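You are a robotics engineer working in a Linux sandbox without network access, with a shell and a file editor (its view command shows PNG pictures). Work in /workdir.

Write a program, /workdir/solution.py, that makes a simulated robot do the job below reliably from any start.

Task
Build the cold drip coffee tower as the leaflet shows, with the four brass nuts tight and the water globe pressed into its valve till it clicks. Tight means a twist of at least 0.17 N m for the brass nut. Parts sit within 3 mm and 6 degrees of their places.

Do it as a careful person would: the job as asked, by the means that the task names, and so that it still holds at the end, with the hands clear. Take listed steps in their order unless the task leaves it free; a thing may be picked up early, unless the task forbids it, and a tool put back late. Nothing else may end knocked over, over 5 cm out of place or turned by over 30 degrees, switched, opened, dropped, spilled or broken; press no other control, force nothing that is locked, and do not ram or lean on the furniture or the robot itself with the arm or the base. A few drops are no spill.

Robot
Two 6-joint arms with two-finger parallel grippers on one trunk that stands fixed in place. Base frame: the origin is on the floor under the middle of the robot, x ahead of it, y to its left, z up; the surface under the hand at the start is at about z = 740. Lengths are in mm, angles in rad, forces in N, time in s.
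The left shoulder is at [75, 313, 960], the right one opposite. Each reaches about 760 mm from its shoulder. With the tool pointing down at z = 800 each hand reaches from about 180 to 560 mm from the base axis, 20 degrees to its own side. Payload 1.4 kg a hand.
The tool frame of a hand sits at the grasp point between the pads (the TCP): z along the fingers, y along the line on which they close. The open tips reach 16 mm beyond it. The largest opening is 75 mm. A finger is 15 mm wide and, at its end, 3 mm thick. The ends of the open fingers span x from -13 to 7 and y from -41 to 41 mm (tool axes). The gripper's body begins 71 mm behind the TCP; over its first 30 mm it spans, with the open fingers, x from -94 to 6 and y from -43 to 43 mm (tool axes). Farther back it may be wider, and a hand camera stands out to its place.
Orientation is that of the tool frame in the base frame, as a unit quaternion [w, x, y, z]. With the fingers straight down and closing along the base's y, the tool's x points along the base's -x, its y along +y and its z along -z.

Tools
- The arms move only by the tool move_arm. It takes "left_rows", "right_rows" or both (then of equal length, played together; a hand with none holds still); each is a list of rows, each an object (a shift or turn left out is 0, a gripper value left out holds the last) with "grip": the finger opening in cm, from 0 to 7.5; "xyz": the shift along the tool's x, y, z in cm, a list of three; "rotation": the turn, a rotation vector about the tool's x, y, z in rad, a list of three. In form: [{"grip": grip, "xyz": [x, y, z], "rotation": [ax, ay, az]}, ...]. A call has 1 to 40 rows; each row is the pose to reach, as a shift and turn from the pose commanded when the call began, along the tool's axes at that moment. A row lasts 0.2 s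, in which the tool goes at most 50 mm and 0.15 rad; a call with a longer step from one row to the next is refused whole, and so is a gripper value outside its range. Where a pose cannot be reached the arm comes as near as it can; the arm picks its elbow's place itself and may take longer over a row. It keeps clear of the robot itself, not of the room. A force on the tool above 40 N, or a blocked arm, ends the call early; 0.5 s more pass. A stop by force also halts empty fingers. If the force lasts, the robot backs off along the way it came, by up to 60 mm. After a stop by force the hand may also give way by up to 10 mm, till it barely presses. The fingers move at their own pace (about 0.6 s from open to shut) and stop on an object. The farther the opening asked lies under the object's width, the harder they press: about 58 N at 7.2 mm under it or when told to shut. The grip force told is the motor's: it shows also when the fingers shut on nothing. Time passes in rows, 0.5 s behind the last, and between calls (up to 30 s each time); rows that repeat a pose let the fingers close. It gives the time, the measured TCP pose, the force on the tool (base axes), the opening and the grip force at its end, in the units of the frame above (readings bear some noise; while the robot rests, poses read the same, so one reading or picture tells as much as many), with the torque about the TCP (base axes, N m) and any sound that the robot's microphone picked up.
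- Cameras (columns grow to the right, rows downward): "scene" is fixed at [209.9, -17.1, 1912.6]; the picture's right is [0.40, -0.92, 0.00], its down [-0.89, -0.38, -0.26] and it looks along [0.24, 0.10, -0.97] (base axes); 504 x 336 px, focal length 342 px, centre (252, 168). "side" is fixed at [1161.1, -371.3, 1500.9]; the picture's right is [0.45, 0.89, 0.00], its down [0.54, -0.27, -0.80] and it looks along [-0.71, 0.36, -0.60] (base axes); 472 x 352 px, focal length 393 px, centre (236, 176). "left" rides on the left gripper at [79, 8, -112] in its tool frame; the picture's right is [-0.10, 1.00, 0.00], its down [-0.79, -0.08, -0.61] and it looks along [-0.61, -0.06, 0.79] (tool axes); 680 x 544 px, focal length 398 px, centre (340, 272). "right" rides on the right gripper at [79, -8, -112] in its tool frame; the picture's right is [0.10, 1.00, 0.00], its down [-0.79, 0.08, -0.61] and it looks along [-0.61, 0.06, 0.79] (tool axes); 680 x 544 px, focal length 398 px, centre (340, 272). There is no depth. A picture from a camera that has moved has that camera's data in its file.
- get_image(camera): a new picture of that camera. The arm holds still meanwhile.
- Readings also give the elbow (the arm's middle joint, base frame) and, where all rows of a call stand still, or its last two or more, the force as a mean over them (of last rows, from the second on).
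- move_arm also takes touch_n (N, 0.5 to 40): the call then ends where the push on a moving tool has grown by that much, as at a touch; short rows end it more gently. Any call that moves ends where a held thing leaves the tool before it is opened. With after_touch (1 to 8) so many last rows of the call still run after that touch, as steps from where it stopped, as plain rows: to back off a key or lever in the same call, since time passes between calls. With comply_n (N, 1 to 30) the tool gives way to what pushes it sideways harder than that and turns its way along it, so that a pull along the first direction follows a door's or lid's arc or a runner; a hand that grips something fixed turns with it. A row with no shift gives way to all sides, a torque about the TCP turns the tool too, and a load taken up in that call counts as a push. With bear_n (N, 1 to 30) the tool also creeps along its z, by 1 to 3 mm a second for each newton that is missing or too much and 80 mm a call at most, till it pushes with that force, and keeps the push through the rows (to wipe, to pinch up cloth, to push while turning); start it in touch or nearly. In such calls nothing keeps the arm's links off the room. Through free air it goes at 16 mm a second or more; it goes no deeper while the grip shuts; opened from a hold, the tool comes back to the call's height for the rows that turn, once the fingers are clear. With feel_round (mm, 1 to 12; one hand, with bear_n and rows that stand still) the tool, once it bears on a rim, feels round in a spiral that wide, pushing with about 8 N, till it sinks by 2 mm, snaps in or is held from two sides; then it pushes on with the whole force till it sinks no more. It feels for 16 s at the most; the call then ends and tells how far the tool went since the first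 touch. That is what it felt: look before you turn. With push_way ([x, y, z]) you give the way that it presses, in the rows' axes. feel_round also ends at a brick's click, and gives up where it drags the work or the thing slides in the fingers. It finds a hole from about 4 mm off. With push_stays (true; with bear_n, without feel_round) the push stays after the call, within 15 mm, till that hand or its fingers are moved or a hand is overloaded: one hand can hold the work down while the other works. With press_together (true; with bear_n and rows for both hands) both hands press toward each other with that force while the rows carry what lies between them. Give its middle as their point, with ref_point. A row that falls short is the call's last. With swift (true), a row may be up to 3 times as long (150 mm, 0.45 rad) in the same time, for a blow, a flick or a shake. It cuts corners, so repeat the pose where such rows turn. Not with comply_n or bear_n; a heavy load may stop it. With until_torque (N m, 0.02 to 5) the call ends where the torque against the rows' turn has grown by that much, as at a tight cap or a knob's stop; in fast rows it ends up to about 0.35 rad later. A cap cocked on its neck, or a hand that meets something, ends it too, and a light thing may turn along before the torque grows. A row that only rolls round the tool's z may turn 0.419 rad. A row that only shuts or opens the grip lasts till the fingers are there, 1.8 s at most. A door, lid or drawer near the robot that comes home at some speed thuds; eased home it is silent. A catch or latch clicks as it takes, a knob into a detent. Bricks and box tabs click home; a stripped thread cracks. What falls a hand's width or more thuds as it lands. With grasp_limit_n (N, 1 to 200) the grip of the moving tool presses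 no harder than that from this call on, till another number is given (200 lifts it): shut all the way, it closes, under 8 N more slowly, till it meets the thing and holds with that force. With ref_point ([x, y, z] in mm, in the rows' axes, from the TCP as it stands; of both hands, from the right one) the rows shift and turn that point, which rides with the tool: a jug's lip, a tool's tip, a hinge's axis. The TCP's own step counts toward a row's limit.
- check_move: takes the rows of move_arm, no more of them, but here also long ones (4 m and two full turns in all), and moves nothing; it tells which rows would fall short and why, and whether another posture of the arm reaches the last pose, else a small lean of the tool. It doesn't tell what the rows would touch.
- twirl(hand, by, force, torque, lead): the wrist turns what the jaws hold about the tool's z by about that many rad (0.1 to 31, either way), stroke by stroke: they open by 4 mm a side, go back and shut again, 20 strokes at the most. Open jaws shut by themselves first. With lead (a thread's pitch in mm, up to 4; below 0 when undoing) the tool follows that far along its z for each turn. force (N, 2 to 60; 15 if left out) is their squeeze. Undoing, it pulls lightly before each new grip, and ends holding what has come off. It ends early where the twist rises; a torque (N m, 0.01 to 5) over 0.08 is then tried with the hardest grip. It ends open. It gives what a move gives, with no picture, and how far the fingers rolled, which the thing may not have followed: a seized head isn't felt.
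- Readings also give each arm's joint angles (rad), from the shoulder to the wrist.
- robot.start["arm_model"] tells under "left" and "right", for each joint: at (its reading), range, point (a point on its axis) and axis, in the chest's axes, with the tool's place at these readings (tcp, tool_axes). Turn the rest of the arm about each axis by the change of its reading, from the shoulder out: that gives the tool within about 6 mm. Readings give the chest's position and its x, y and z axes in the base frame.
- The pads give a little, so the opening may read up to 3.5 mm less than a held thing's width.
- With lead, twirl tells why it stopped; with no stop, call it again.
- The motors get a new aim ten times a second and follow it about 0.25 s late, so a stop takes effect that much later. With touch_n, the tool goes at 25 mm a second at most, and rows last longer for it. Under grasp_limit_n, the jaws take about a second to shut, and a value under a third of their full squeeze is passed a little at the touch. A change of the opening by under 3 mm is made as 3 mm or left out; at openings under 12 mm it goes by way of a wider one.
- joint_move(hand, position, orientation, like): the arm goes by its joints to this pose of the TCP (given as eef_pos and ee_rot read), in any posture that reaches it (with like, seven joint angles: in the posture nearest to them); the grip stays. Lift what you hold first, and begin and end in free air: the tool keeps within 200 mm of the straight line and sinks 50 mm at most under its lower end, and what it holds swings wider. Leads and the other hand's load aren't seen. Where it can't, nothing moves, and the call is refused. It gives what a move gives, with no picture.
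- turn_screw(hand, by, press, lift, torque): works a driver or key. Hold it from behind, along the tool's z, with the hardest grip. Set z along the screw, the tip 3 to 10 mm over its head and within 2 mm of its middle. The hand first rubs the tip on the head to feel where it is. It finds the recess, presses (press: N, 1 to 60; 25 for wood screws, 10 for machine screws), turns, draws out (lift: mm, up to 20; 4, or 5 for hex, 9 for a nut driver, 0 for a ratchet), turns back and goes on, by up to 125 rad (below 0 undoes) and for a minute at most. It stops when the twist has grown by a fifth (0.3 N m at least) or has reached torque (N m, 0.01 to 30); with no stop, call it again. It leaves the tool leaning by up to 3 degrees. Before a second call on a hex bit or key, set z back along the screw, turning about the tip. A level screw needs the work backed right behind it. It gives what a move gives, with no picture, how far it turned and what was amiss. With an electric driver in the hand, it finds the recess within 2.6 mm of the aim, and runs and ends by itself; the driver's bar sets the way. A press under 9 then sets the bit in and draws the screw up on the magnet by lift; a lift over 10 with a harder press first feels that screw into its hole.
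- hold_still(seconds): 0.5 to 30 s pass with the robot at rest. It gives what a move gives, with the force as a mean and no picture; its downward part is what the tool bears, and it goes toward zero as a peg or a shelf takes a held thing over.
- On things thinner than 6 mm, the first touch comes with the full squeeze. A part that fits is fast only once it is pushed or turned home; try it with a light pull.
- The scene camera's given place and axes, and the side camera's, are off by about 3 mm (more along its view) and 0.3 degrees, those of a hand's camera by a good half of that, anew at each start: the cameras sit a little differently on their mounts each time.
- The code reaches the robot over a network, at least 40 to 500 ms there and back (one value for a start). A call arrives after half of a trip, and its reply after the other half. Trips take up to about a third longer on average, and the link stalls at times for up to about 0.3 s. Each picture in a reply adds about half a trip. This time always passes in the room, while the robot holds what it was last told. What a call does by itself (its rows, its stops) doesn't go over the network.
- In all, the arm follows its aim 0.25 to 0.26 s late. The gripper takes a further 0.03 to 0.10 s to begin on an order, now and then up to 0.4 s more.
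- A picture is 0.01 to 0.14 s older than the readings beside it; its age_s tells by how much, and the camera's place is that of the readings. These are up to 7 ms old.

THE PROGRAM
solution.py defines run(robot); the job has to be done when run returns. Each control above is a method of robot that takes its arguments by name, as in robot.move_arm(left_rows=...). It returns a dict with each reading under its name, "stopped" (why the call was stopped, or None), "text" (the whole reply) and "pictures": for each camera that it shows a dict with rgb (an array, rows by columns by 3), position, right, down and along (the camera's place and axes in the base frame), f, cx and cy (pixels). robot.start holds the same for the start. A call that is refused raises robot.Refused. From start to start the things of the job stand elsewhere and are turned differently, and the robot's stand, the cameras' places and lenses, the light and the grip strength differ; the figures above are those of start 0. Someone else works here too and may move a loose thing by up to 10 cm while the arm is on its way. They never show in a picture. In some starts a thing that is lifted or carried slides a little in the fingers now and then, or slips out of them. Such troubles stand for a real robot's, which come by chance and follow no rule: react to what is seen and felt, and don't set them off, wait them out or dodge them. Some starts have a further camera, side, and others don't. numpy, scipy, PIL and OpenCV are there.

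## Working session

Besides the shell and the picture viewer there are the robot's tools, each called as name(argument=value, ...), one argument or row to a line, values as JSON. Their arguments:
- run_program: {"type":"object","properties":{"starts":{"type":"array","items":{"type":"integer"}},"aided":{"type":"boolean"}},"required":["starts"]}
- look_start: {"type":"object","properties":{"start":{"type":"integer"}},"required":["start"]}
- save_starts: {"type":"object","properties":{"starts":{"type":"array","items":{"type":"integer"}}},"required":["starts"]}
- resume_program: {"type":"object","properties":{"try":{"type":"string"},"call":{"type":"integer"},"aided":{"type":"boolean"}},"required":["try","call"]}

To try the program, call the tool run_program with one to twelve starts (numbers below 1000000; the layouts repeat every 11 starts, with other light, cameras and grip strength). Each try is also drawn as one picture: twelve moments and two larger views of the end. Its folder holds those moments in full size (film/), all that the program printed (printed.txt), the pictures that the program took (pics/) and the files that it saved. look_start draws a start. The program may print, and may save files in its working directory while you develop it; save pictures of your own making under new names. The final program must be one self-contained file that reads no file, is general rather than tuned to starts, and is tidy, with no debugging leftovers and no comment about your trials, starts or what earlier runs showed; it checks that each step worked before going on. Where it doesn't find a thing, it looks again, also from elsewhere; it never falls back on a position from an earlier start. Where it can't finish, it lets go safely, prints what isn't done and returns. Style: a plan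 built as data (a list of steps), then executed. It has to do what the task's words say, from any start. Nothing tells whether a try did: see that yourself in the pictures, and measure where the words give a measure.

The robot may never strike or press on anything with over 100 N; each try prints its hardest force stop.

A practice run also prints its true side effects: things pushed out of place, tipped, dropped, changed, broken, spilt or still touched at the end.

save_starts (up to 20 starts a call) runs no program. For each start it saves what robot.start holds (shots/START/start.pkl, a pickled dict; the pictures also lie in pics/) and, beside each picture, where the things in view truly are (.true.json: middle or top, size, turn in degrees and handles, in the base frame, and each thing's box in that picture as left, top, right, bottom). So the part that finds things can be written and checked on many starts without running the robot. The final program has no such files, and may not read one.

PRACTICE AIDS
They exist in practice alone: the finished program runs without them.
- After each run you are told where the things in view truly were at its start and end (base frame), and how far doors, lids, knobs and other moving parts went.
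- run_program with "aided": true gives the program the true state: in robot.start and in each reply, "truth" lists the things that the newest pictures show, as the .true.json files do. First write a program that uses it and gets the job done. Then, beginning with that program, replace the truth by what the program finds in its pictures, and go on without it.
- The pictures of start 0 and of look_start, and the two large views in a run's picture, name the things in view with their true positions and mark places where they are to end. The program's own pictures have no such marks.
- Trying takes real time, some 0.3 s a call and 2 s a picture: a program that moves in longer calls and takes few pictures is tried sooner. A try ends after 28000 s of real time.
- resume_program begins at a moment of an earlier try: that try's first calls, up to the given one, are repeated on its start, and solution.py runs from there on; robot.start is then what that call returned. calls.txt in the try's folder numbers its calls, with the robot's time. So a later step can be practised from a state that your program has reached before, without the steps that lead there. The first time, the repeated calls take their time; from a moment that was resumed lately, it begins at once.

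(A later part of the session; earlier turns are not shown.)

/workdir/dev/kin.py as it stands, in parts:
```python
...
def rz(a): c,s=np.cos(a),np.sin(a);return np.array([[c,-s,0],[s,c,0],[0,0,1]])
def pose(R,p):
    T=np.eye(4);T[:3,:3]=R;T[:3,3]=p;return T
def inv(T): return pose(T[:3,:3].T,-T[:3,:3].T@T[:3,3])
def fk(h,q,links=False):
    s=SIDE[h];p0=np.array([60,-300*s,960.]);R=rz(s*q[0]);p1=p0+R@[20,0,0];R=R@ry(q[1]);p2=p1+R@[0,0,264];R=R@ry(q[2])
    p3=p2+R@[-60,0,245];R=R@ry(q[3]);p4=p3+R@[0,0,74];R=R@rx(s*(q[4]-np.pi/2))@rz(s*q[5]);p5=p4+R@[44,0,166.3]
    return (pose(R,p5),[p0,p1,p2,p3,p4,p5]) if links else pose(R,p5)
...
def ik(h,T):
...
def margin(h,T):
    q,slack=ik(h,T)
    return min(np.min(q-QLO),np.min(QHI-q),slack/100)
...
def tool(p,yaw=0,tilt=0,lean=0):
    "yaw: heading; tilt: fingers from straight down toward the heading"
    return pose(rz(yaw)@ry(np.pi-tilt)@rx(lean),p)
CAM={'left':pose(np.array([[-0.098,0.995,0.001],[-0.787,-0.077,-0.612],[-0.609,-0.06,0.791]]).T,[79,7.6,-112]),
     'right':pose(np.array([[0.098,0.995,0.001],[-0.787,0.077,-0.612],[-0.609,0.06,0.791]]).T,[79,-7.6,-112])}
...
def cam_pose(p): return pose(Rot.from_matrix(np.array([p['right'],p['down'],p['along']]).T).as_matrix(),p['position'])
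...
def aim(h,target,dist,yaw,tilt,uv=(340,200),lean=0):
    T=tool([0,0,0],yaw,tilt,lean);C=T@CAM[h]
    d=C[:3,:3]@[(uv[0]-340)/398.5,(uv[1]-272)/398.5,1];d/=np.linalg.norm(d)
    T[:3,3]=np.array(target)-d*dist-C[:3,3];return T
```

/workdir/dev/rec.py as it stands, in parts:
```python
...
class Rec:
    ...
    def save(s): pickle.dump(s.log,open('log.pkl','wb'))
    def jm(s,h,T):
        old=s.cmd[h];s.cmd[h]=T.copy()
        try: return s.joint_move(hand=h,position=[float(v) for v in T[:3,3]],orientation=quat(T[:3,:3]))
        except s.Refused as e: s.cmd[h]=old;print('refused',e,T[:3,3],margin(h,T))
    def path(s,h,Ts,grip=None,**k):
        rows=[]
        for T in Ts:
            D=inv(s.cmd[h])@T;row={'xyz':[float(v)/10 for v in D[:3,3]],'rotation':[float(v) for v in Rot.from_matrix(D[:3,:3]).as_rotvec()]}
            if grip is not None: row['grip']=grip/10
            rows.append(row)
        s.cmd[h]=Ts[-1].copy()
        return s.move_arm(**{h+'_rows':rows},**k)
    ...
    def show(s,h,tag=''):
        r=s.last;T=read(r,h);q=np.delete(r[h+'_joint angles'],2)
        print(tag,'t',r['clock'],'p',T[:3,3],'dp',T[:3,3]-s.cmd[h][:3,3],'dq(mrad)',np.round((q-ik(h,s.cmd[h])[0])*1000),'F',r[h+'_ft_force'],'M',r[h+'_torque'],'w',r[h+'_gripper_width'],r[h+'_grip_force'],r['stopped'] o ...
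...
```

View /workdir/v/a.png

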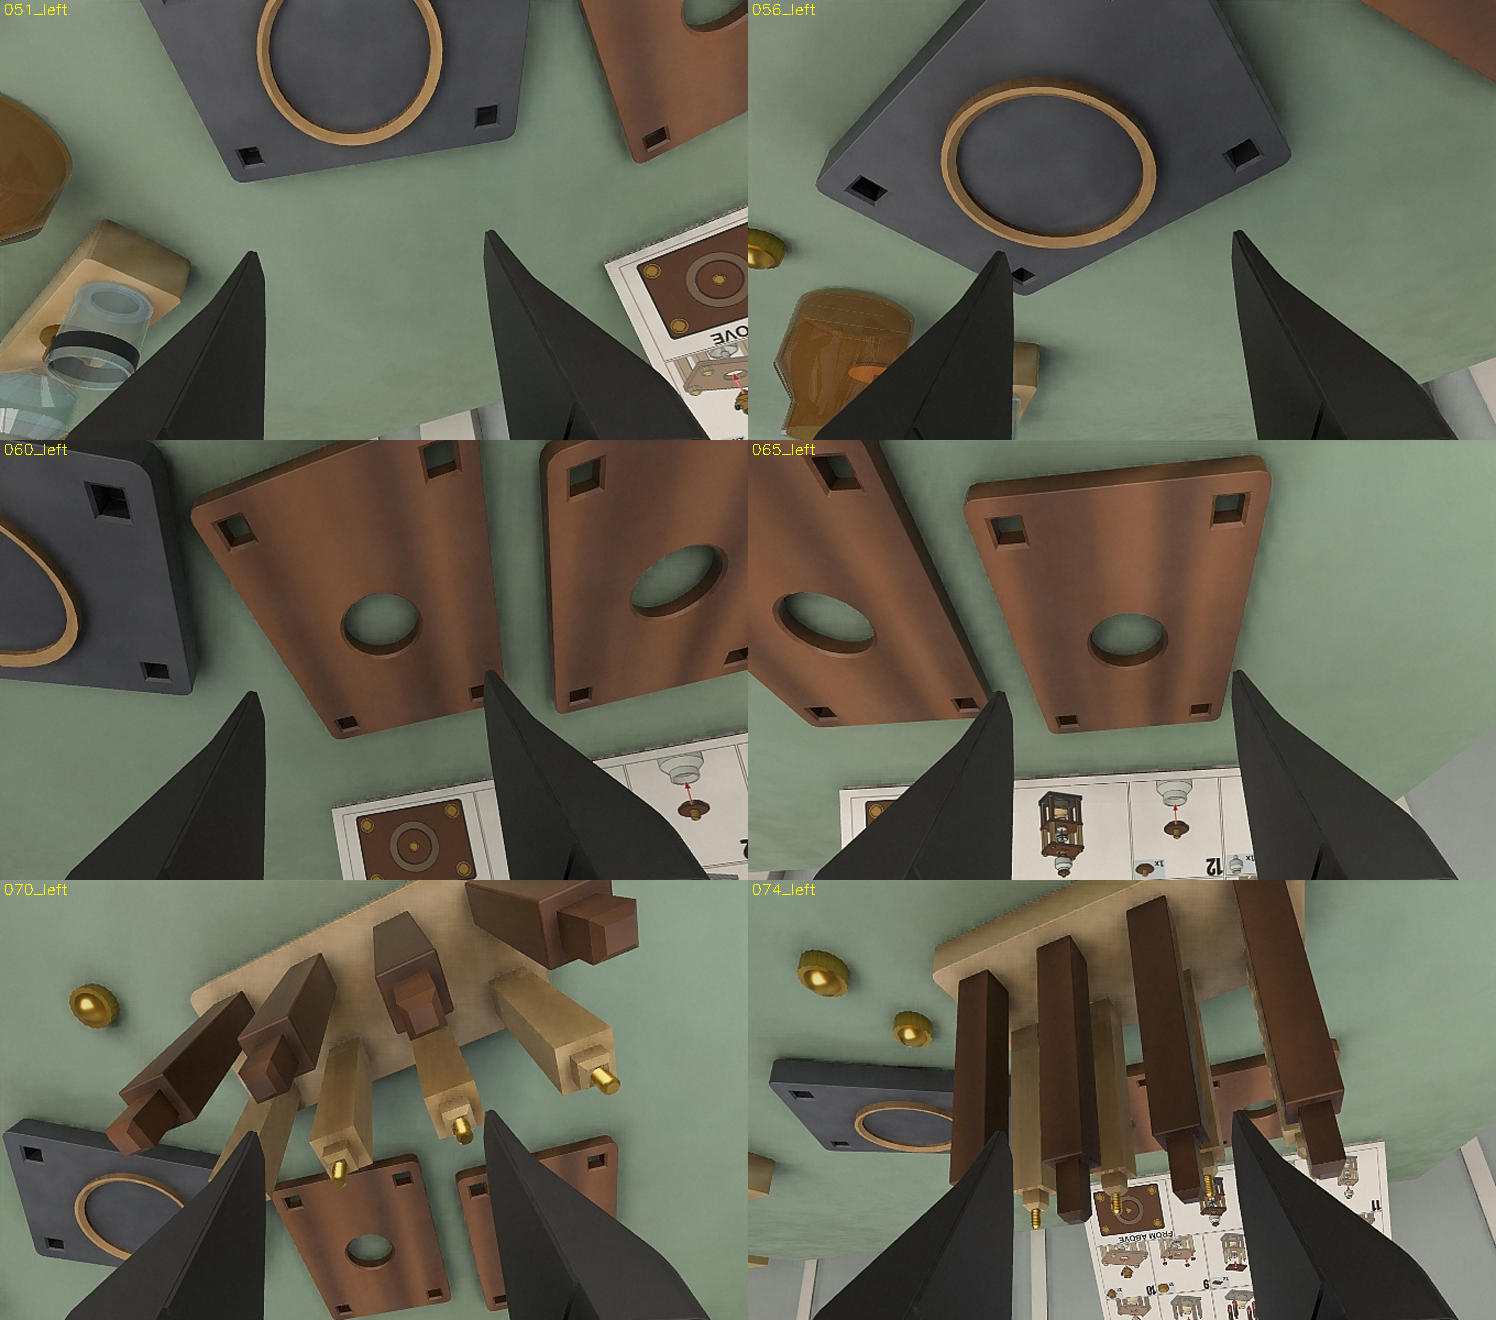

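```bash
cd /workdir; cat > dev/vis.py <<'EOF'
import cv2, numpy as np
from scipy.spatial import ConvexHull
from kin import *
def unit(v): return v/np.maximum(np.linalg.norm(v,axis=-1,keepdims=True),1e-9)
def apply(T,P): return np.asarray(P)@T[:3,:3].T+T[:3,3]
def ring(r,z,n=40,at=(0,0)):
    a=np.arange(n)*2*np.pi/n;return np.c_[at[0]+r*np.cos(a),at[1]+r*np.sin(a),np.full(n,z)]
def rect(a,b,z,r=0,at=(0,0)):
    out=[]
    for k,(sx,sy) in enumerate([(1,1),(-1,1),(-1,-1),(1,-1)]):
        for t in (np.linspace(0,np.pi/2,5) if r else [0]):
            out.append([at[0]+sx*(a/2-r)+r*np.cos(t+k*np.pi/2),at[1]+sy*(b/2-r)+r*np.sin(t+k*np.pi/2),z])
    return np.array(out)
class Shape:
    def __init__(s,step=3.0): s.E=np.zeros((0,13));s.solids=[];s.step=step
    def edge(s,a,b,n1,n2,sharp):
        k=max(1,int(round(np.linalg.norm(b-a)/s.step)))
        s.E=np.vstack([s.E]+[np.r_[a+(b-a)*(i+.5)/k,unit(b-a),n1,n2,sharp] for i in range(k)])
    def solid(s,*loops,edges=True,opaque=True,creases=True):
        H=ConvexHull(np.vstack(loops));Q=H.equations
        if opaque: s.solids.append(Q[np.unique(np.round(Q,3),axis=0,return_index=True)[1]])
        if edges:
            for i,tri in enumerate(H.simplices):
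                for k,j in enumerate(H.neighbors[i]):
                    c=Q[i,:3]@Q[j,:3]
                    if j>i and c<.99999:
                        a,b=H.points[np.delete(tri,k)];s.edge(a,b,Q[i,:3],Q[j,:3],creases and c<.8)
        return s
    def loop(s,L,n=(0,0,1)):
        for a,b in zip(L,np.roll(L,-1,0)): s.edge(a,b,n,n,True)
        return s
def hidden(solids,eye,P,slack=.6):
    "which points lie behind one of the convex solids, seen from the eye"
    out=np.zeros(len(P),bool);D=P-eye;L=np.linalg.norm(D,axis=1)
    for Q in solids:
        den=D@Q[:,:3].T;num=-(Q[:,:3]@eye+Q[:,3]+slack)
        t=num/np.where(np.abs(den)<1e-9,1e-9,den)
        a=np.where(den<0,t,0).max(1);b=np.where(den>=0,t,1).min(1)
        out|=a<b
    return out
def moved(Q,T):
    n=Q[:,:3]@T[:3,:3].T;return np.c_[n,Q[:,3]-n@T[:3,3]]
class View:
    def __init__(s,p):
        s.rgb=p['rgb'];s.f=p['f'];s.c=np.array([p['cx'],p['cy']])-.5;s.T=cam_pose(p)
        s.im=cv2.GaussianBlur(np.sqrt(s.rgb.astype(np.float32)+8)*16,(0,0),.7);s.mask=np.ones(s.rgb.shape[:2],bool);s._o=None
    def project(s,Pc): return Pc[:,:2]/np.maximum(Pc[:,2:],1)*s.f+s.c
    def samples(s,shape,X,blockers=()):
        E=shape.E;P=apply(X,E[:,:3]);R=X[:3,:3]
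        f1=np.sum(P*(E[:,6:9]@R.T),1)<0;f2=np.sum(P*(E[:,9:12]@R.T),1)<0
        ok=((f1^f2)|((E[:,12]>0)&(f1|f2)))&(P[:,2]>20)
        E,P=E[ok],P[ok]
        ok=~hidden([moved(Q,X) for Q in shape.solids]+list(blockers),np.zeros(3),P)
        E,P=E[ok],P[ok];uv=s.project(P);t=s.project(P+.1*E[:,3:6]@R.T)-uv
        n=unit(t[:,::-1]*[1,-1]);h,w=s.mask.shape
        ok=(uv>3).all(1)&(uv<[w-4,h-4]).all(1);ij=np.round(uv[ok]).astype(int);ok[ok]=s.mask[ij[:,1],ij[:,0]]
        return E[ok,:3],uv[ok],n[ok]
    def oriented(s):
        if s._o is None:
            gx=cv2.Sobel(s.im,-1,1,0)/8;gy=cv2.Sobel(s.im,-1,0,1)/8
            xx,yy,xy=(gx*gx).sum(2),(gy*gy).sum(2),(gx*gy).sum(2)
            m=np.sqrt(xx+yy);k=m*m/(m*m+9)/(xx+yy+1e-6);c,d=(xx-yy)*k,2*xy*k
            s._o=(c*s.mask,d*s.mask)
        return s._o
    def scan(s,uv,n,reach,blur=1.2):
        c,d=[np.pad(cv2.GaussianBlur(a,(0,0),blur),reach) for a in s.oriented()];S=np.zeros((2*reach+1,)*2,np.float32)
        for (u,v),(a,b) in zip(np.round(uv).astype(int),n):
            w=np.s_[v:v+2*reach+1,u:u+2*reach+1];S+=c[w]*np.float32(a*a-b*b)+d[w]*np.float32(2*a*b)
        j=np.unravel_index(S.argmax(),S.shape);return S.max()/max(len(uv),1),np.array(j[::-1])-reach
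    def match(s,uv,n,reach):
        k=np.arange(-reach-1,reach+1.1,.5);t=n[:,::-1]*[1,-1];I=0
        for o in(-1.2,0,1.2):
            M=(uv[:,None]+n[:,None]*k[:,None]+o*t[:,None]).astype(np.float32);I=I+cv2.remap(s.im,M[...,0],M[...,1],cv2.INTER_LINEAR,borderMode=cv2.BORDER_REPLICATE)/3
        g=np.linalg.norm(I[:,2:]-I[:,:-2],axis=2);k=k[1:-1]
        a,b,c=g[:,:-2],g[:,1:-1],g[:,2:];k=k[1:-1]
        sc=np.where((b>=a)&(b>c),b/(b+6),0)*np.exp(-.5*(k/(.8*reach))**2);j=sc.argmax(1);i=np.arange(len(uv))
        a,b,c=a[i,j],b[i,j],c[i,j]
        return k[j]+.25*(a-c)/np.minimum(a-2*b+c,-1e-6),np.where(sc[i,j]>0,b*b/(b*b+9),0)
def twist(x): return pose(Rot.from_rotvec(x[3:]).as_matrix(),x[:3])
def fit(view,shape,X,blockers=(),reaches=(10,6,4,3,2,2),sig=(30,30,30,.1,.1,.1)):
    X0=X.copy()
    for reach in reaches:
        Po,uv,n=view.samples(shape,X,blockers);d,w0=view.match(uv,n,reach);tg=uv+n*d[:,None]
        for it in range(5):
            P=apply(X,Po);r=np.sum((tg-view.project(P))*n,1)
            G=np.c_[n,-np.sum(n*P[:,:2],1)/P[:,2]]*(view.f/P[:,2:]);G=G@X[:3,:3];J=np.c_[G,np.cross(Po,G)]
            w=w0/(1+(r/(.25*reach))**2)**2
            D=inv(X)@X0;e=np.r_[D[:3,3],Rot.from_matrix(D[:3,:3]).as_rotvec()];W=np.diag(1/np.array(sig)**2.)
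            X=X@twist(np.linalg.solve(J.T@(J*w[:,None])+W,J.T@(w*r)+W@e))
    return X,np.mean(w),len(w),np.sqrt(np.sum(w*r*r)/w.sum())
def turn_to(view,X,uv,d):
    a=unit(np.r_[(uv-view.c)/view.f,1]);b=unit(np.r_[(uv+d-view.c)/view.f,1])
    return pose(Rot.from_rotvec(np.cross(a,b)).as_matrix(),[0,0,0])@X
def locate(view,shape,X,reach=45,blockers=(),rolls=(-.08,-.04,0,.04,.08),**k):
    best=None
    for a in rolls:
        Y=pose(Rot.from_rotvec(unit(X[:3,3])*a).as_matrix(),[0,0,0])@X
        _,uv,n=view.samples(shape,Y,blockers);sc,d=view.scan(uv,n,reach,2.5)
        if best is None or sc>best[0]: best=sc,turn_to(view,Y,uv.mean(0),d)
    return fit(view,shape,best[1],blockers,**k)
def draw(view,items,sc=2,im=None):
    im=cv2.resize(view.rgb[:,:,::-1],None,fx=sc,fy=sc,interpolation=cv2.INTER_CUBIC) if im is None else im
    for sh,X in items:
        for u in view.samples(sh,X)[1]: cv2.circle(im,tuple(np.round(((u+.5)*sc-.5)*16).astype(int)),12,(255,0,255),-1,cv2.LINE_AA,4)
    return im
def rectify(view,X,box,z,ppm=6,axes=None):
    xs=np.arange(box[0],box[1],1/ppm);ys=np.arange(box[3],box[2],-1/ppm);G=np.stack(np.meshgrid(xs,ys),-1).reshape(-1,2)
    P=np.c_[G,np.full(len(G),z)] if axes is None else G@np.array(axes)
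    M=view.project(apply(X,P)).reshape(len(ys),len(xs),2).astype(np.float32)
    return cv2.remap(np.ascontiguousarray(view.rgb[:,:,::-1]),M[...,0],M[...,1],cv2.INTER_CUBIC)
EOF
cat > dev/t.py <<'EOF'
import sys;sys.path.insert(0,'dev')
from vis import *
import pickle
base=Shape().solid(rect(174,124,0,7),rect(174,124,24,7)).loop(ring(46,29)).loop(ring(41,29))
for sx in(1,-1):
  for sy in(1,-1): base.loop(rect(16,16,24,at=(70*sx,45*sy)))
shelf=Shape().solid(rect(170,120,0,6),rect(170,120,12,6)).loop(ring(20,12))
out=[];out2=[]
for s in (0,4,6):
  L=[(k['camera'],r) for n,k,r in pickle.load(open(f'runs/006_start{s}/log.pkl','rb')) if n=='get_image']
  st=pickle.load(open(f'runs/006_start{s}/log.pkl','rb'))[0][2]['truth']
  for i,name,j in[(0,'stone tower base',0),(1,'stone tower base',0),(2,'stone tower base',0),(3,'stone tower base',0),(9,'stone tower base',0),(10,'stone tower base',0),(11,'tower shelf',0),(12,'tower shelf',1)]:
    h,r=L[i];v=View(r['pictures'][h]);t=[t for t in st if t['name']==name][j]
    W=pose(rz(np.radians(t['yaw'])),t['centre'][:2]+[740]);sh=base if 'base' in name else shelf
    v.mask[330:]=0
    X,q,n,rms=locate(v,sh,inv(v.T)@W)
    C=W@inv(X);D=C@inv(v.T);Tt=C@inv(CAM[h])
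    print(s,h,name[-5:],f'{q:.2f} {n} {rms:.2f}','rot',np.degrees(Rot.from_matrix(D[:3,:3]).as_rotvec()),'dcam',C[:3,3]-v.T[:3,3],'dq',np.round(1000*(ik(h,Tt)[0]-ik(h,v.T@inv(CAM[h]))[0])))
    if s==0: out.append(draw(v,[(sh,X)],1)[:330])
    if (s,i) in((0,0),(0,12),(6,9),(6,12)): out2.append(rectify(v,X,(-95,95,-70,70),24 if sh is base else 12,4))
cv2.imwrite('v/a.png',np.vstack([np.hstack(out[i:i+2]) for i in range(0,8,2)]))
cv2.imwrite('v/b.png',np.vstack([np.hstack(out2[i:i+2]) for i in range(0,4,2)]))
EOF
time python3 dev/t.py
```

```text
0 right  base 0.41 474 0.21 rot [-1.026  0.949 -0.204] dcam [ 0.967 -3.078  2.301] dq [ -6.  16. -30.  38.   4.  -4.]
0 right  base 0.29 497 0.29 rot [-2.691  0.22  -0.697] dcam [-3.462  4.315  5.408] dq [ 15.  30. -61.  56.  43.  19.]
0 right  base 0.36 509 0.22 rot [-0.961  1.508  0.173] dcam [ 2.103 -2.684  2.677] dq [ -7.  26. -51.  54.  -6.  -9.]
0 right  base 0.36 256 0.22 rot [-1.751  0.057 -0.441] dcam [ 3.594 -2.113 -1.477] dq [ -8.  27. -33.  29.  21.  -0.]
0 left  base 0.43 493 0.23 rot [-1.848  1.693  1.177] dcam [-1.421  4.95   1.041] dq [-18. -18.  31.  -5. -42.  10.]
0 left  base 0.33 470 0.26 rot [-0.582  1.371  1.883] dcam [-3.998  0.073  1.225] dq [ -6.   1.  -8.  17. -12.  32.]
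0 left shelf 0.65 269 0.17 rot [-2.614  0.786  0.868] dcam [-1.407  2.617  1.201] dq [-17.  -2.   0.   9. -44.  16.]
0 left shelf 0.69 218 0.17 rot [-2.945 -0.181  0.856] dcam [-1.226  4.471  1.799] dq [-22.   1.  -8.  12. -51.   8.]
4 right  base 0.43 484 0.23 rot [-1.884  0.749 -2.086] dcam [-2.506  2.182  2.45 ] dq [  2.  30. -56.  56.  30.  32.]
4 right  base 0.33 494 0.26 rot [-2.318  1.321 -2.483] dcam [-4.552 -1.568  3.295] dq [  0.  20. -36.  47.  36.  36.]
4 right  base 0.37 510 0.22 rot [-1.81  -0.165 -2.212] dcam [ 0.446  3.484 -1.823] dq [  4.  21. -35.  41.  38.  34.]
4 right  base 0.38 350 0.21 rot [-1.198  3.514 -1.968] dcam [ 2.087 -6.253 22.245] dq [-25.  11. -84. 132. -26.  12.]
4 left  base 0.43 478 0.21 rot [ 0.752 -0.299  0.531] dcam [-3.132 -0.256  3.714] dq [  4. -11.   6.   8.  17.   9.]
4 left  base 0.32 487 0.26 rot [ 1.789 -0.883  0.758] dcam [-5.866 -5.503  5.184] dq [ 20. -10.   7.   1.  42.  23.]
4 left shelf 0.71 213 0.16 rot [ 0.692  0.054 -0.347] dcam [-3.185 -2.093  3.35 ] dq [  9. -13.  11.   5.  12.  -1.]
4 left shelf 0.73 187 0.18 rot [ 0.426  0.674 -0.268] dcam [-0.25  -2.042  4.075] dq [  7.   4. -20.  26.  10.  -1.]
6 right  base 0.39 433 0.23 rot [ 2.448 -2.247 -0.014] dcam [-8.976  3.502 -3.921] dq [  15.  -70.  119. -106.   -5.   18.]
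6 right  base 0.38 439 0.26 rot [ 1.688 -1.329 -0.383] dcam [-4.103  2.182 -0.982] dq [  5. -44.  73. -67.  -9.  15.]
6 right  base 0.26 509 0.27 rot [ 3.118 -0.325  0.436] dcam [-2.69   1.518 -1.603] dq [  0. -33.  65. -71. -39.   3.]
6 right  base 0.27 343 0.23 rot [4.476 0.066 1.129] dcam [-3.068 -4.979 -5.103] dq [  -4.  -67.  114. -103.  -56.  -22.]
6 left  base 0.39 530 0.24 rot [ 4.436  5.815 -0.508] dcam [14.566  6.548  8.329] dq [ -23.  223. -397.  301.    8.  -33.]
6 left  base 0.28 494 0.26 rot [5.994 4.64  0.65 ] dcam [ 4.323 -5.066  9.04 ] dq [  12.  120. -198.  199.   54.   13.]
6 left shelf 0.62 242 0.18 rot [ 2.391  6.106 -0.85 ] dcam [ 8.432 -2.954  5.202] dq [   9.  170. -290.  233.   20.   -9.]
6 left shelf 0.68 194 0.18 rot [ 0.007  6.396 -0.215] dcam [12.176 -7.981  6.259] dq [  22.  157. -262.  216.   15.   17.]
real	0m3.232s
user	0m3.161s
sys	0m0.312s
```

View /workdir/v/a.png

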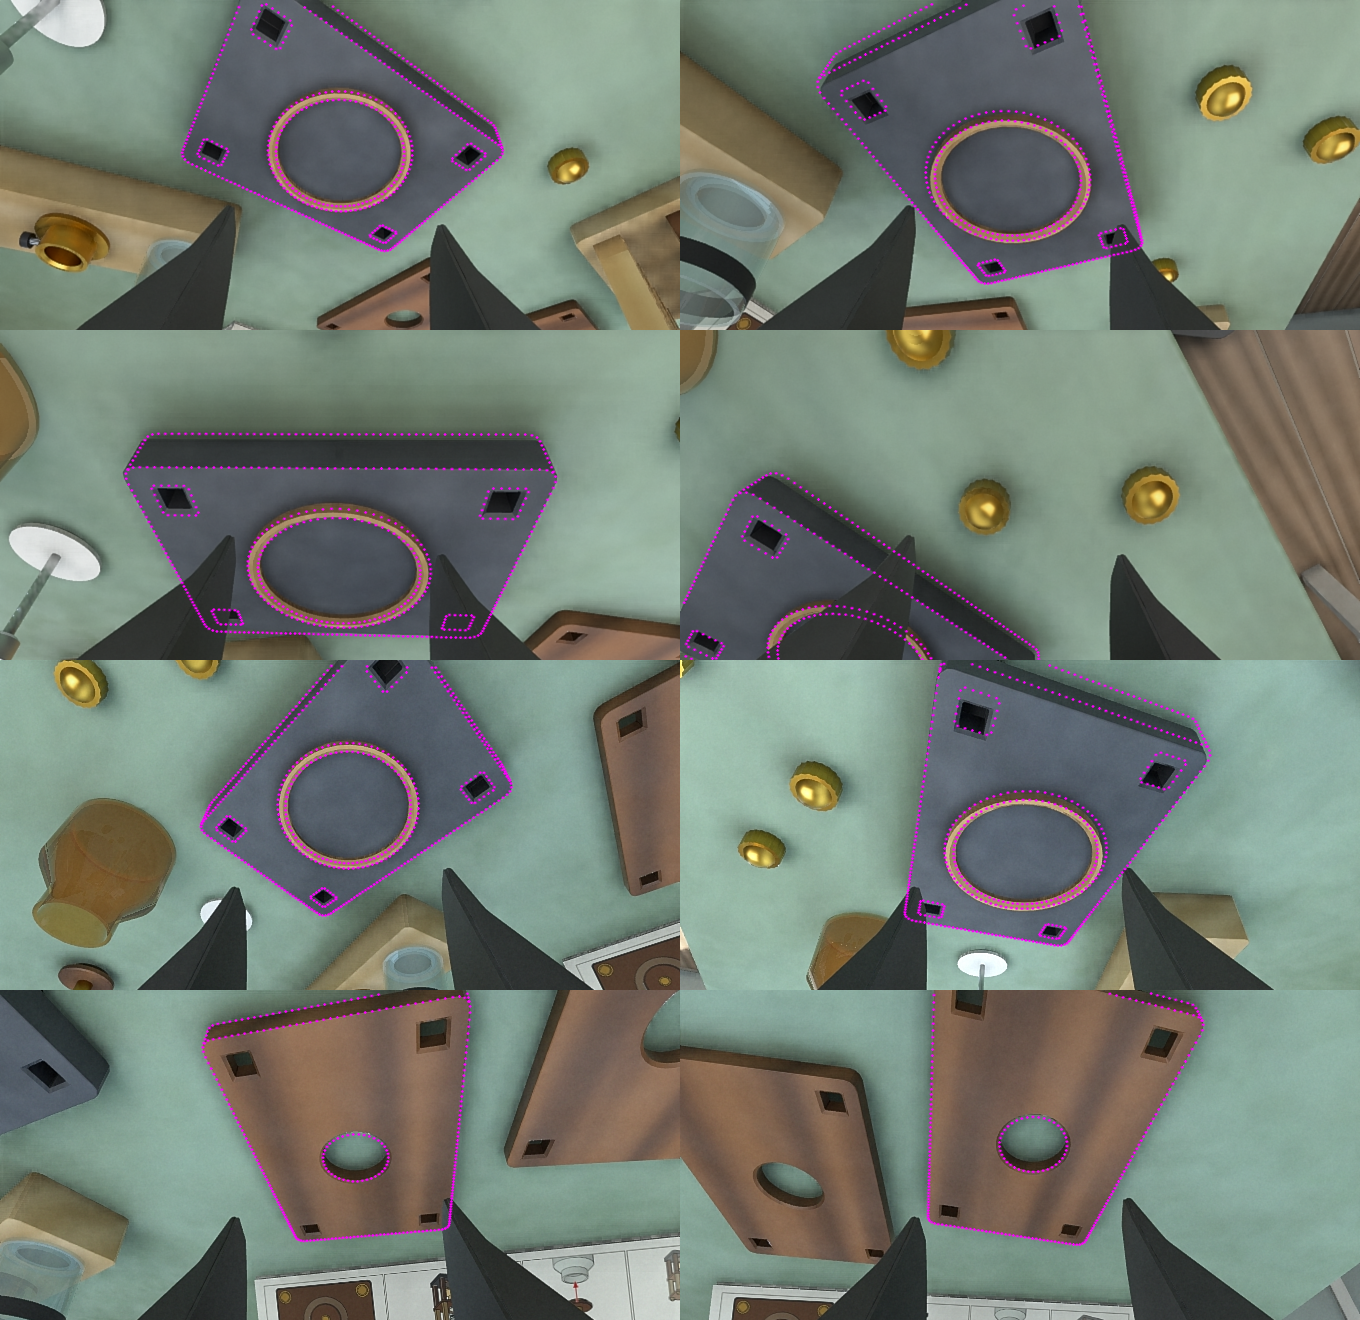

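View /workdir/v/b.png

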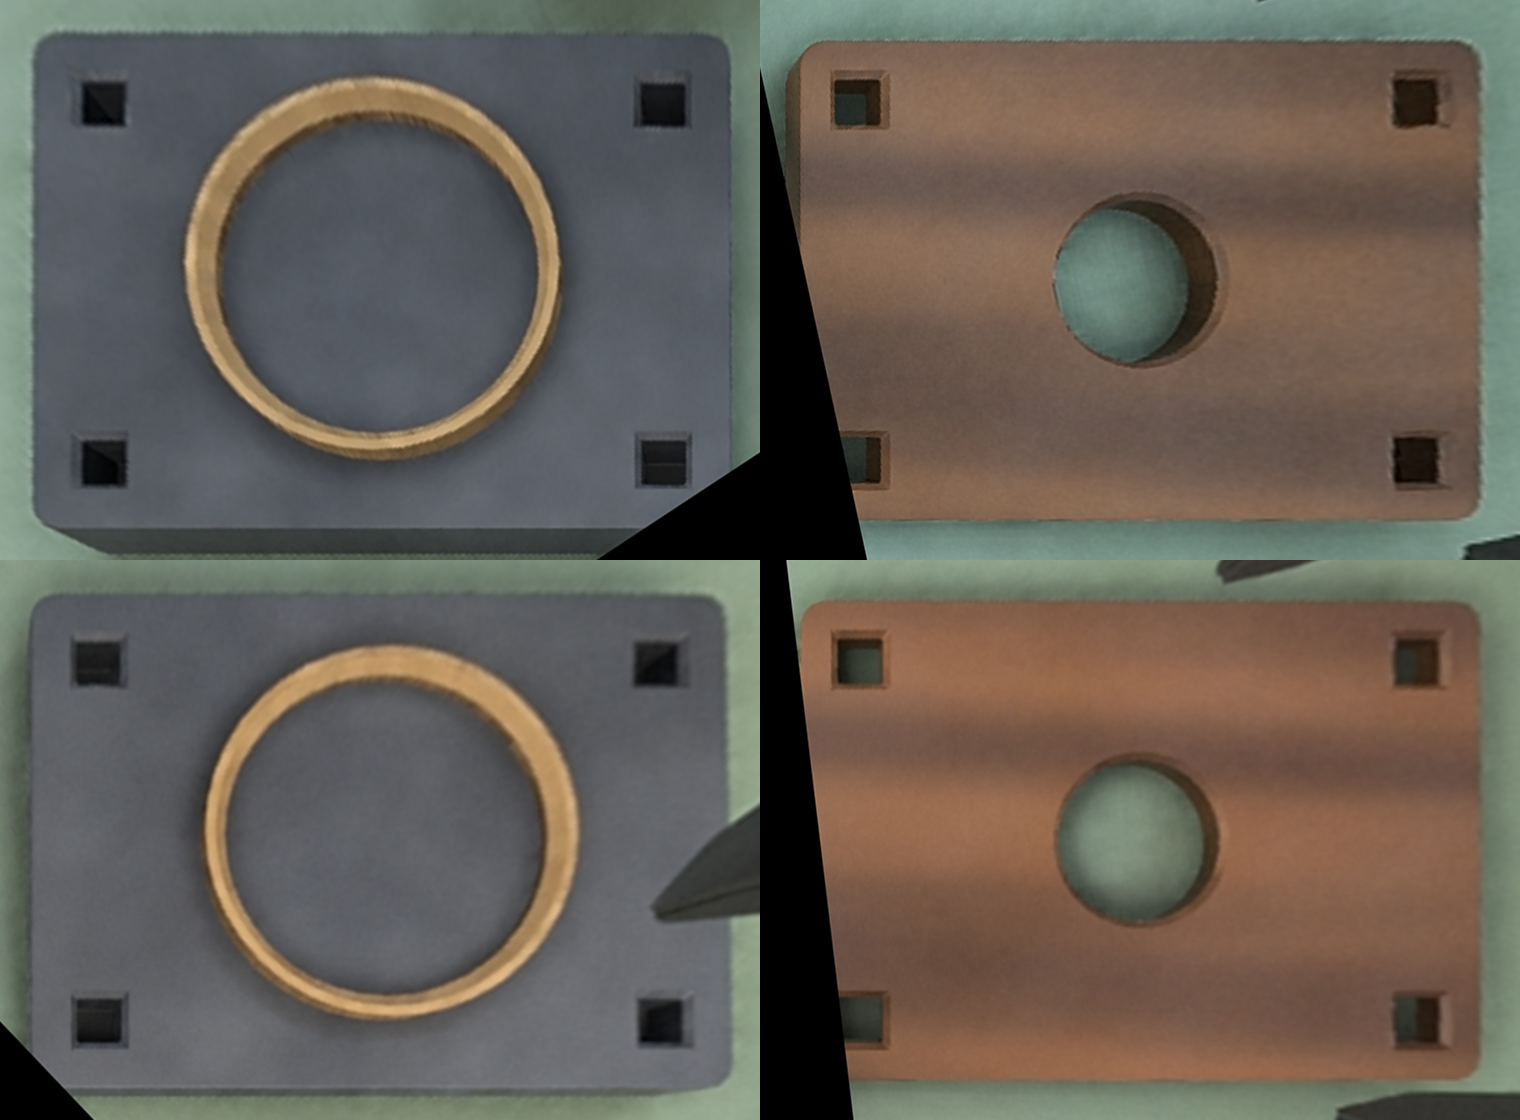

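```bash
cd /workdir; cat > dev/geo.py <<'EOF'
from vis import *
import pickle
def score(v,sh,X,blockers=()):
    _,uv,n=v.samples(sh,X,blockers)
    if len(uv)==0: return 0,0
    d,w=v.match(uv,n,2);return np.sum(w*np.exp(-d*d/(2*.6**2))),len(uv)
def tune(make,p,views,keys,steps=(1,.5,.25,.1),refit=True,**k):
    def tot(p):
        sh=make(**p);a=np.sum([score(v,sh,X) for v,X in views],0);return a[0]/a[1]
    for st in steps:
      for rep in range(2):
        sh=make(**p)
        if refit:
            for e in views: e[1]=fit(e[0],sh,e[1],reaches=(4,3,2),**k)[0]
        b=tot(p)
        for key in keys:
            for sg in(1,-1):
                while True:
                    q=dict(p);q[key]+=sg*st;c=tot(q)
                    if c<=b: break
                    p,b=q,c
      print(st,round(b,3),{k:round(v,2) for k,v in p.items()},flush=True)
    return p
def load(run):
    log=pickle.load(open(f'runs/{run}/log.pkl','rb'));return log,[(k['camera'],r) for n,k,r in log if n=='get_image']
def truth(tr,name,j=0,z=740):
    t=[t for t in tr if t['name']==name][j];return pose(rz(np.radians(t['yaw'])),t['centre'][:2]+[z])
EOF
cat > dev/t.py <<'EOF'
import sys;sys.path.insert(0,'dev')
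from geo import *
def mb(h=24,cr=7,ro=45.5,zr=29,ri=40,hi=11.5,ch=1.5,hx=70,hy=45):
    b=Shape().solid(rect(174,124,0,cr),rect(174,124,h,cr)).solid(ring(ro,h),ring(ro,zr),opaque=False).loop(ring(ri,h))
    for sx in(1,-1):
      for sy in(1,-1): b.loop(rect(hi,hi,h-ch,at=(hx*sx,hy*sy)))
    b.solids=[];return b
def ms(cr=6,ro=21.7,ho=14.5,hx=70,hy=45):
    b=Shape().solid(rect(170,120,0,cr),rect(170,120,12,cr)).loop(ring(ro,12))
    for sx in(1,-1):
      for sy in(1,-1): b.loop(rect(ho,ho,12,at=(hx*sx,hy*sy)))
    return b
VB=[];VS=[]
for s in (0,4,6):
  log,L=load(f'006_start{s}');st=log[0][2]['truth']
  for i,name,j in[(0,'stone tower base',0),(1,'stone tower base',0),(2,'stone tower base',0),(9,'stone tower base',0),(10,'stone tower base',0),(11,'tower shelf',0),(12,'tower shelf',1)]:
    h,r=L[i];v=View(r['pictures'][h]);W=truth(st,name,j);v.mask[330:]=0;v.W=W;v.h=h;v.s=s
    (VB if 'base' in name else VS).append([v,locate(v,mb() if 'base' in name else ms(),inv(v.T)@W)[0]])
p=dict(h=24,cr=7,ro=45.5,zr=29,ri=40,hi=11.5,ch=1.5,hx=70,hy=45);tune(mb,p,VB,list(p))
p=dict(cr=6,ro=21.7,ho=14.5,hx=70,hy=45);tune(ms,p,VS,list(p))
for v,X in sorted(VB+VS,key=lambda e:(e[0].s,e[0].h)):
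    h=v.h;Tt=v.W@inv(X)@inv(CAM[h]);Tr=v.T@inv(CAM[h]);D=inv(Tr)@Tt
    print(v.s,h[0],'rot world',np.degrees(Tr[:3,:3]@Rot.from_matrix(D[:3,:3]).as_rotvec()).round(1),'tool',np.degrees(Rot.from_matrix(D[:3,:3]).as_rotvec()).round(1),'dtcp',(Tt[:3,3]-Tr[:3,3]).round(1),'tool',D[:3,3].round(1),'q',ik(h,Tr)[0].round(2))
EOF
time python3 dev/t.py
```

```text
1 0.654 {'h': 24, 'cr': 6, 'ro': 45.5, 'zr': 30, 'ri': 40, 'hi': 11.5, 'ch': 1.5, 'hx': 70, 'hy': 45}
0.5 0.667 {'h': 24, 'cr': 5.5, 'ro': 45.5, 'zr': 30, 'ri': 40, 'hi': 11.0, 'ch': 1.5, 'hx': 70.5, 'hy': 45}
0.25 0.709 {'h': 24, 'cr': 5.75, 'ro': 45.25, 'zr': 30.25, 'ri': 40.25, 'hi': 11.0, 'ch': 1.25, 'hx': 70.25, 'hy': 45}
0.1 0.712 {'h': 24, 'cr': 5.75, 'ro': 45.15, 'zr': 30.25, 'ri': 40.05, 'hi': 11.1, 'ch': 1.35, 'hx': 70.15, 'hy': 45.1}
1 0.733 {'cr': 6, 'ro': 21.7, 'ho': 14.5, 'hx': 70, 'hy': 45}
0.5 0.762 {'cr': 6, 'ro': 22.2, 'ho': 15.0, 'hx': 70, 'hy': 45}
0.25 0.768 {'cr': 6, 'ro': 22.2, 'ho': 14.75, 'hx': 70, 'hy': 45}
0.1 0.781 {'cr': 6.1, 'ro': 22.1, 'ho': 14.75, 'hx': 70.1, 'hy': 45.1}
0 l rot world [-1.6  1.8  1.3] tool [ 2.1  0.7 -1.7] dtcp [-2.8  2.8  1. ] tool [ 3.6  0.9 -1.7] q [ 0.56  0.93  0.75  1.26  1.57 -0.  ]
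0 l rot world [-1.7  1.6  1.3] tool [ 1.7 -0.6 -2. ] dtcp [-2.3  5.8  0.7] tool [ 5.7  0.9 -2.5] q [ 0.49  0.79  1.23  0.85  1.41 -0.54]
0 l rot world [-2.7  0.8  0.9] tool [ 2.2  0.4 -1.9] dtcp [-2.1  1.2  0.6] tool [ 1.8  0.9 -1.5] q [ 0.13  0.84  1.15  0.75  1.56 -0.  ]
0 l rot world [-2.8 -0.2  0.8] tool [ 2.5  0.2 -1.6] dtcp [-1.2  1.6  1.5] tool [ 0.4  1.7 -1.8] q [-0.16  0.8   1.19  0.86  1.57  0.01]
0 r rot world [-1.2  0.7 -0.3] tool [0.6 1.3 0.1] dtcp [-0.6 -4.  -0.7] tool [ 2.9 -2.9 -0.1] q [0.62 0.84 0.97 1.03 1.56 0.  ]
0 r rot world [-1.3  0.6 -0.4] tool [0.  1.4 0.5] dtcp [-1.2 -5.4 -0.3] tool [ 5.4 -0.7 -1.4] q [ 0.57  0.97  0.88  1.05  1.38 -0.64]
0 r rot world [-1.4  0.8 -0.2] tool [ 1.4  0.8 -0.2] dtcp [-0.5 -2.6 -0.8] tool [ 0.8 -2.6  0.6] q [0.69 0.98 1.03 0.89 1.76 0.65]
4 l rot world [ 0.7 -0.2  0.5] tool [-0.9  0.2 -0.3] dtcp [-2.   1.8  3.5] tool [ 1.5  0.5 -4.2] q [ 0.54  0.77  1.07  1.    1.56 -0.01]
4 l rot world [ 1.  -0.   0.5] tool [-0.6  0.8 -0.3] dtcp [-0.8  3.2  4.5] tool [ 1.7  0.9 -5.3] q [ 0.48  0.82  0.99  1.07  1.4  -0.55]
4 l rot world [ 0.2  0.9 -0.5] tool [0.1 0.9 0.5] dtcp [ 0.5 -0.3  3.1] tool [-1.4 -0.2 -2.8] q [ 0.18  0.84  1.01  0.99  1.57 -0.01]
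4 l rot world [ 0.4  0.2 -0.3] tool [-0.3  0.1  0.4] dtcp [-3.6 -1.8  2.7] tool [ 2.8 -1.1 -3.7] q [-0.18  0.8   1.08  0.95  1.57  0.  ]
4 r rot world [-2.   0.5 -2.2] tool [2.  1.6 1.7] dtcp [-1.6 -2.8 -1.5] tool [ 3.2 -1.4  0.6] q [0.61 0.93 0.81 1.11 1.58 0.  ]
4 r rot world [-2.3  1.4 -2.5] tool [0.6 2.6 2.4] dtcp [-1.4 -6.2 -2. ] tool [ 6.6 -0.9 -0.6] q [ 0.51  0.9   1.14  0.78  1.31 -0.65]
4 r rot world [-1.6 -0.2 -2.1] tool [ 2.3 -0.2  1.2] dtcp [ 0.7 -3.8 -1.8] tool [ 0.  -3.8  2. ] q [0.7  0.9  1.14 0.78 1.83 0.66]
6 l rot world [ 4.4  5.2 -0.6] tool [-0.7  6.8  0.7] dtcp [ 2.7 13.5 -4.7] tool [ 6.  12.8  3.5] q [ 0.57  0.85  0.9   1.18  1.57 -0.01]
6 l rot world [ 4.2  5.1 -0.4] tool [ 2.5  6.2 -0.4] dtcp [ 0.3 11.1 -6.2] tool [11.   5.5  3.1] q [ 0.51  0.73  1.29  0.87  1.41 -0.54]
6 l rot world [ 1.9  6.  -0.9] tool [-0.5  6.2  1. ] dtcp [-2.7  0.9 -6.3] tool [4.1 0.4 5.5] q [ 0.19  0.88  0.97  1.08  1.56 -0.01]
6 l rot world [ 0.2  6.2 -0.2] tool [-1.   6.1  0.3] dtcp [-0.3 -8.7 -3.5] tool [ 1.9 -8.6  3.3] q [-0.14  0.85  1.06  1.12  1.57 -0.  ]
6 r rot world [ 2.3 -2.4 -0.1] tool [-0.4 -3.3  0.2] dtcp [-6.2  7.9  1.9] tool [-0.3 10.  -1.9] q [0.63 0.79 1.05 1.01 1.57 0.  ]
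6 r rot world [ 1.9 -2.5 -0.5] tool [ 1.8 -2.6  0. ] dtcp [-4.5  4.4  2.2] tool [-3.2  5.7 -1.3] q [ 0.57  0.91  0.94  1.06  1.39 -0.64]
6 r rot world [4.6 4.2 1.3] tool [-4.9  4.1  0.2] dtcp [1.8 2.9 1.9] tool [-2.3  2.8 -1.2] q [0.69 0.91 1.07 0.92 1.76 0.64]
real	0m11.792s
user	0m11.612s
sys	0m0.244s
```

```bash
cd /workdir
cat >> dev/rec.py <<'EOF'
def jl(R,h,T,hold=0,**k):
    a=ik(h,R.cmd[h])[0];b=ik(h,T)[0];n=1
    while True:
        Ts=[fk(h,a+(b-a)*i/n) for i in range(n+1)]
        if all(np.linalg.norm(A[:3,3]-B[:3,3])<45 and Rot.from_matrix(A[:3,:3].T@B[:3,:3]).magnitude()<.14 for A,B in zip(Ts,Ts[1:])): break
        n+=1
    return R.path(h,Ts[1:]+[Ts[-1]]*hold,**k)
EOF
cat > solution.py <<'EOF'
import sys,os,time,pickle
sys.path.insert(0,'/workdir/dev')
from rec import *
DB=np.array([5,14,12,10,6,6])/1000
def run(robot):
    sys.stdout=open('out.txt','w')
    R=Rec(robot);rng=np.random.default_rng(1)
    tr={}
    for t in robot.start['truth']: tr.setdefault(t['name'],[]).append(t)
    c=lambda n,i=0:np.array(tr[n][i]['centre'])
    R.jm('left',tool([330,330,1020],0,0.3));R.jm('right',tool([300,-380,1020],0,0.3))
    h='left';V=[]
    while len(V)<44:
        tg=[c('stone tower base'),c('stone tower base'),c('tower shelf'),c('tower shelf',1)][rng.integers(4)]
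        yaw=np.arctan2(tg[1]-300,tg[0]-60)+rng.uniform(-1,1)
        T=aim(h,tg,rng.uniform(240,420),yaw,rng.uniform(.1,.8),(rng.uniform(250,430),rng.uniform(90,160)),rng.uniform(-.2,.2))
        C=(T@CAM[h])[:3,3];zmin=min(C[2],T[2,3])
        if margin(h,T)>.1 and zmin>(950 if max(C[1],T[1,3])>100 else 880): V.append(T)
    while V:
        q=ik(h,R.cmd[h])[0];T=V.pop(int(np.argmin([np.linalg.norm(ik(h,T)[0]-q) for T in V])))
        jl(R,h,T,hold=1);R.get_image(camera=h)
    jl(R,h,tool([430,130,1000],-.6,.5))
    for g in (75,50,25,0,75):
        R.path(h,[R.cmd[h]]*4,grip=g);R.get_image(camera=h)
    for Tl in (tool([450,40,1000],0,.6),tool([400,40,1000],-1.2,.3)):
        jl(R,h,Tl);tg=Tl[:3,3]-60*Tl[:3,2]
        jl(R,'right',aim('right',tg,280,1.1,1.0,(340,120)));R.get_image(camera='right')
    jl(R,h,tool([330,330,1020],0,0.3))
    h='right'
    for k in range(12):
        T=tool([450,-80,950]+rng.uniform(-30,30,3),.4+rng.uniform(-.2,.2),.7+rng.uniform(-.1,.1));q=ik(h,T)[0]
        jl(R,h,T);R.show(h,'plain ')
        rep,A=[(1,np.linspace(2.2,.4,10)),(2,np.linspace(1.6,.5,7)),(1,np.linspace(3,.5,16))][k%3]
        R.path(h,[fk(h,q+DB*a*(-1)**i) for i,a in enumerate(A) for _ in range(rep)]+[T]);R.show(h,f'dith{k%3} ')
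    R.save();sys.stdout.flush()
EOF
cat > dev/t.py <<'EOF'
import sys;sys.path.insert(0,'dev')
from kin import *
for Tl in (tool([450,40,1000],0,.6),tool([400,40,1000],-1.2,.3)):
    T=aim('right',Tl[:3,3]-60*Tl[:3,2],280,1.1,1.0,(340,120));print(margin('left',Tl),margin('right',T),T[:3,3])
EOF
python3 dev/t.py
```

```text
0.5790695120951459 0.753649192899863 [ 356.371  -77.949 1132.277]
0.22941188857416295 0.751821623394725 [ 333.825  -61.423 1140.077]
```

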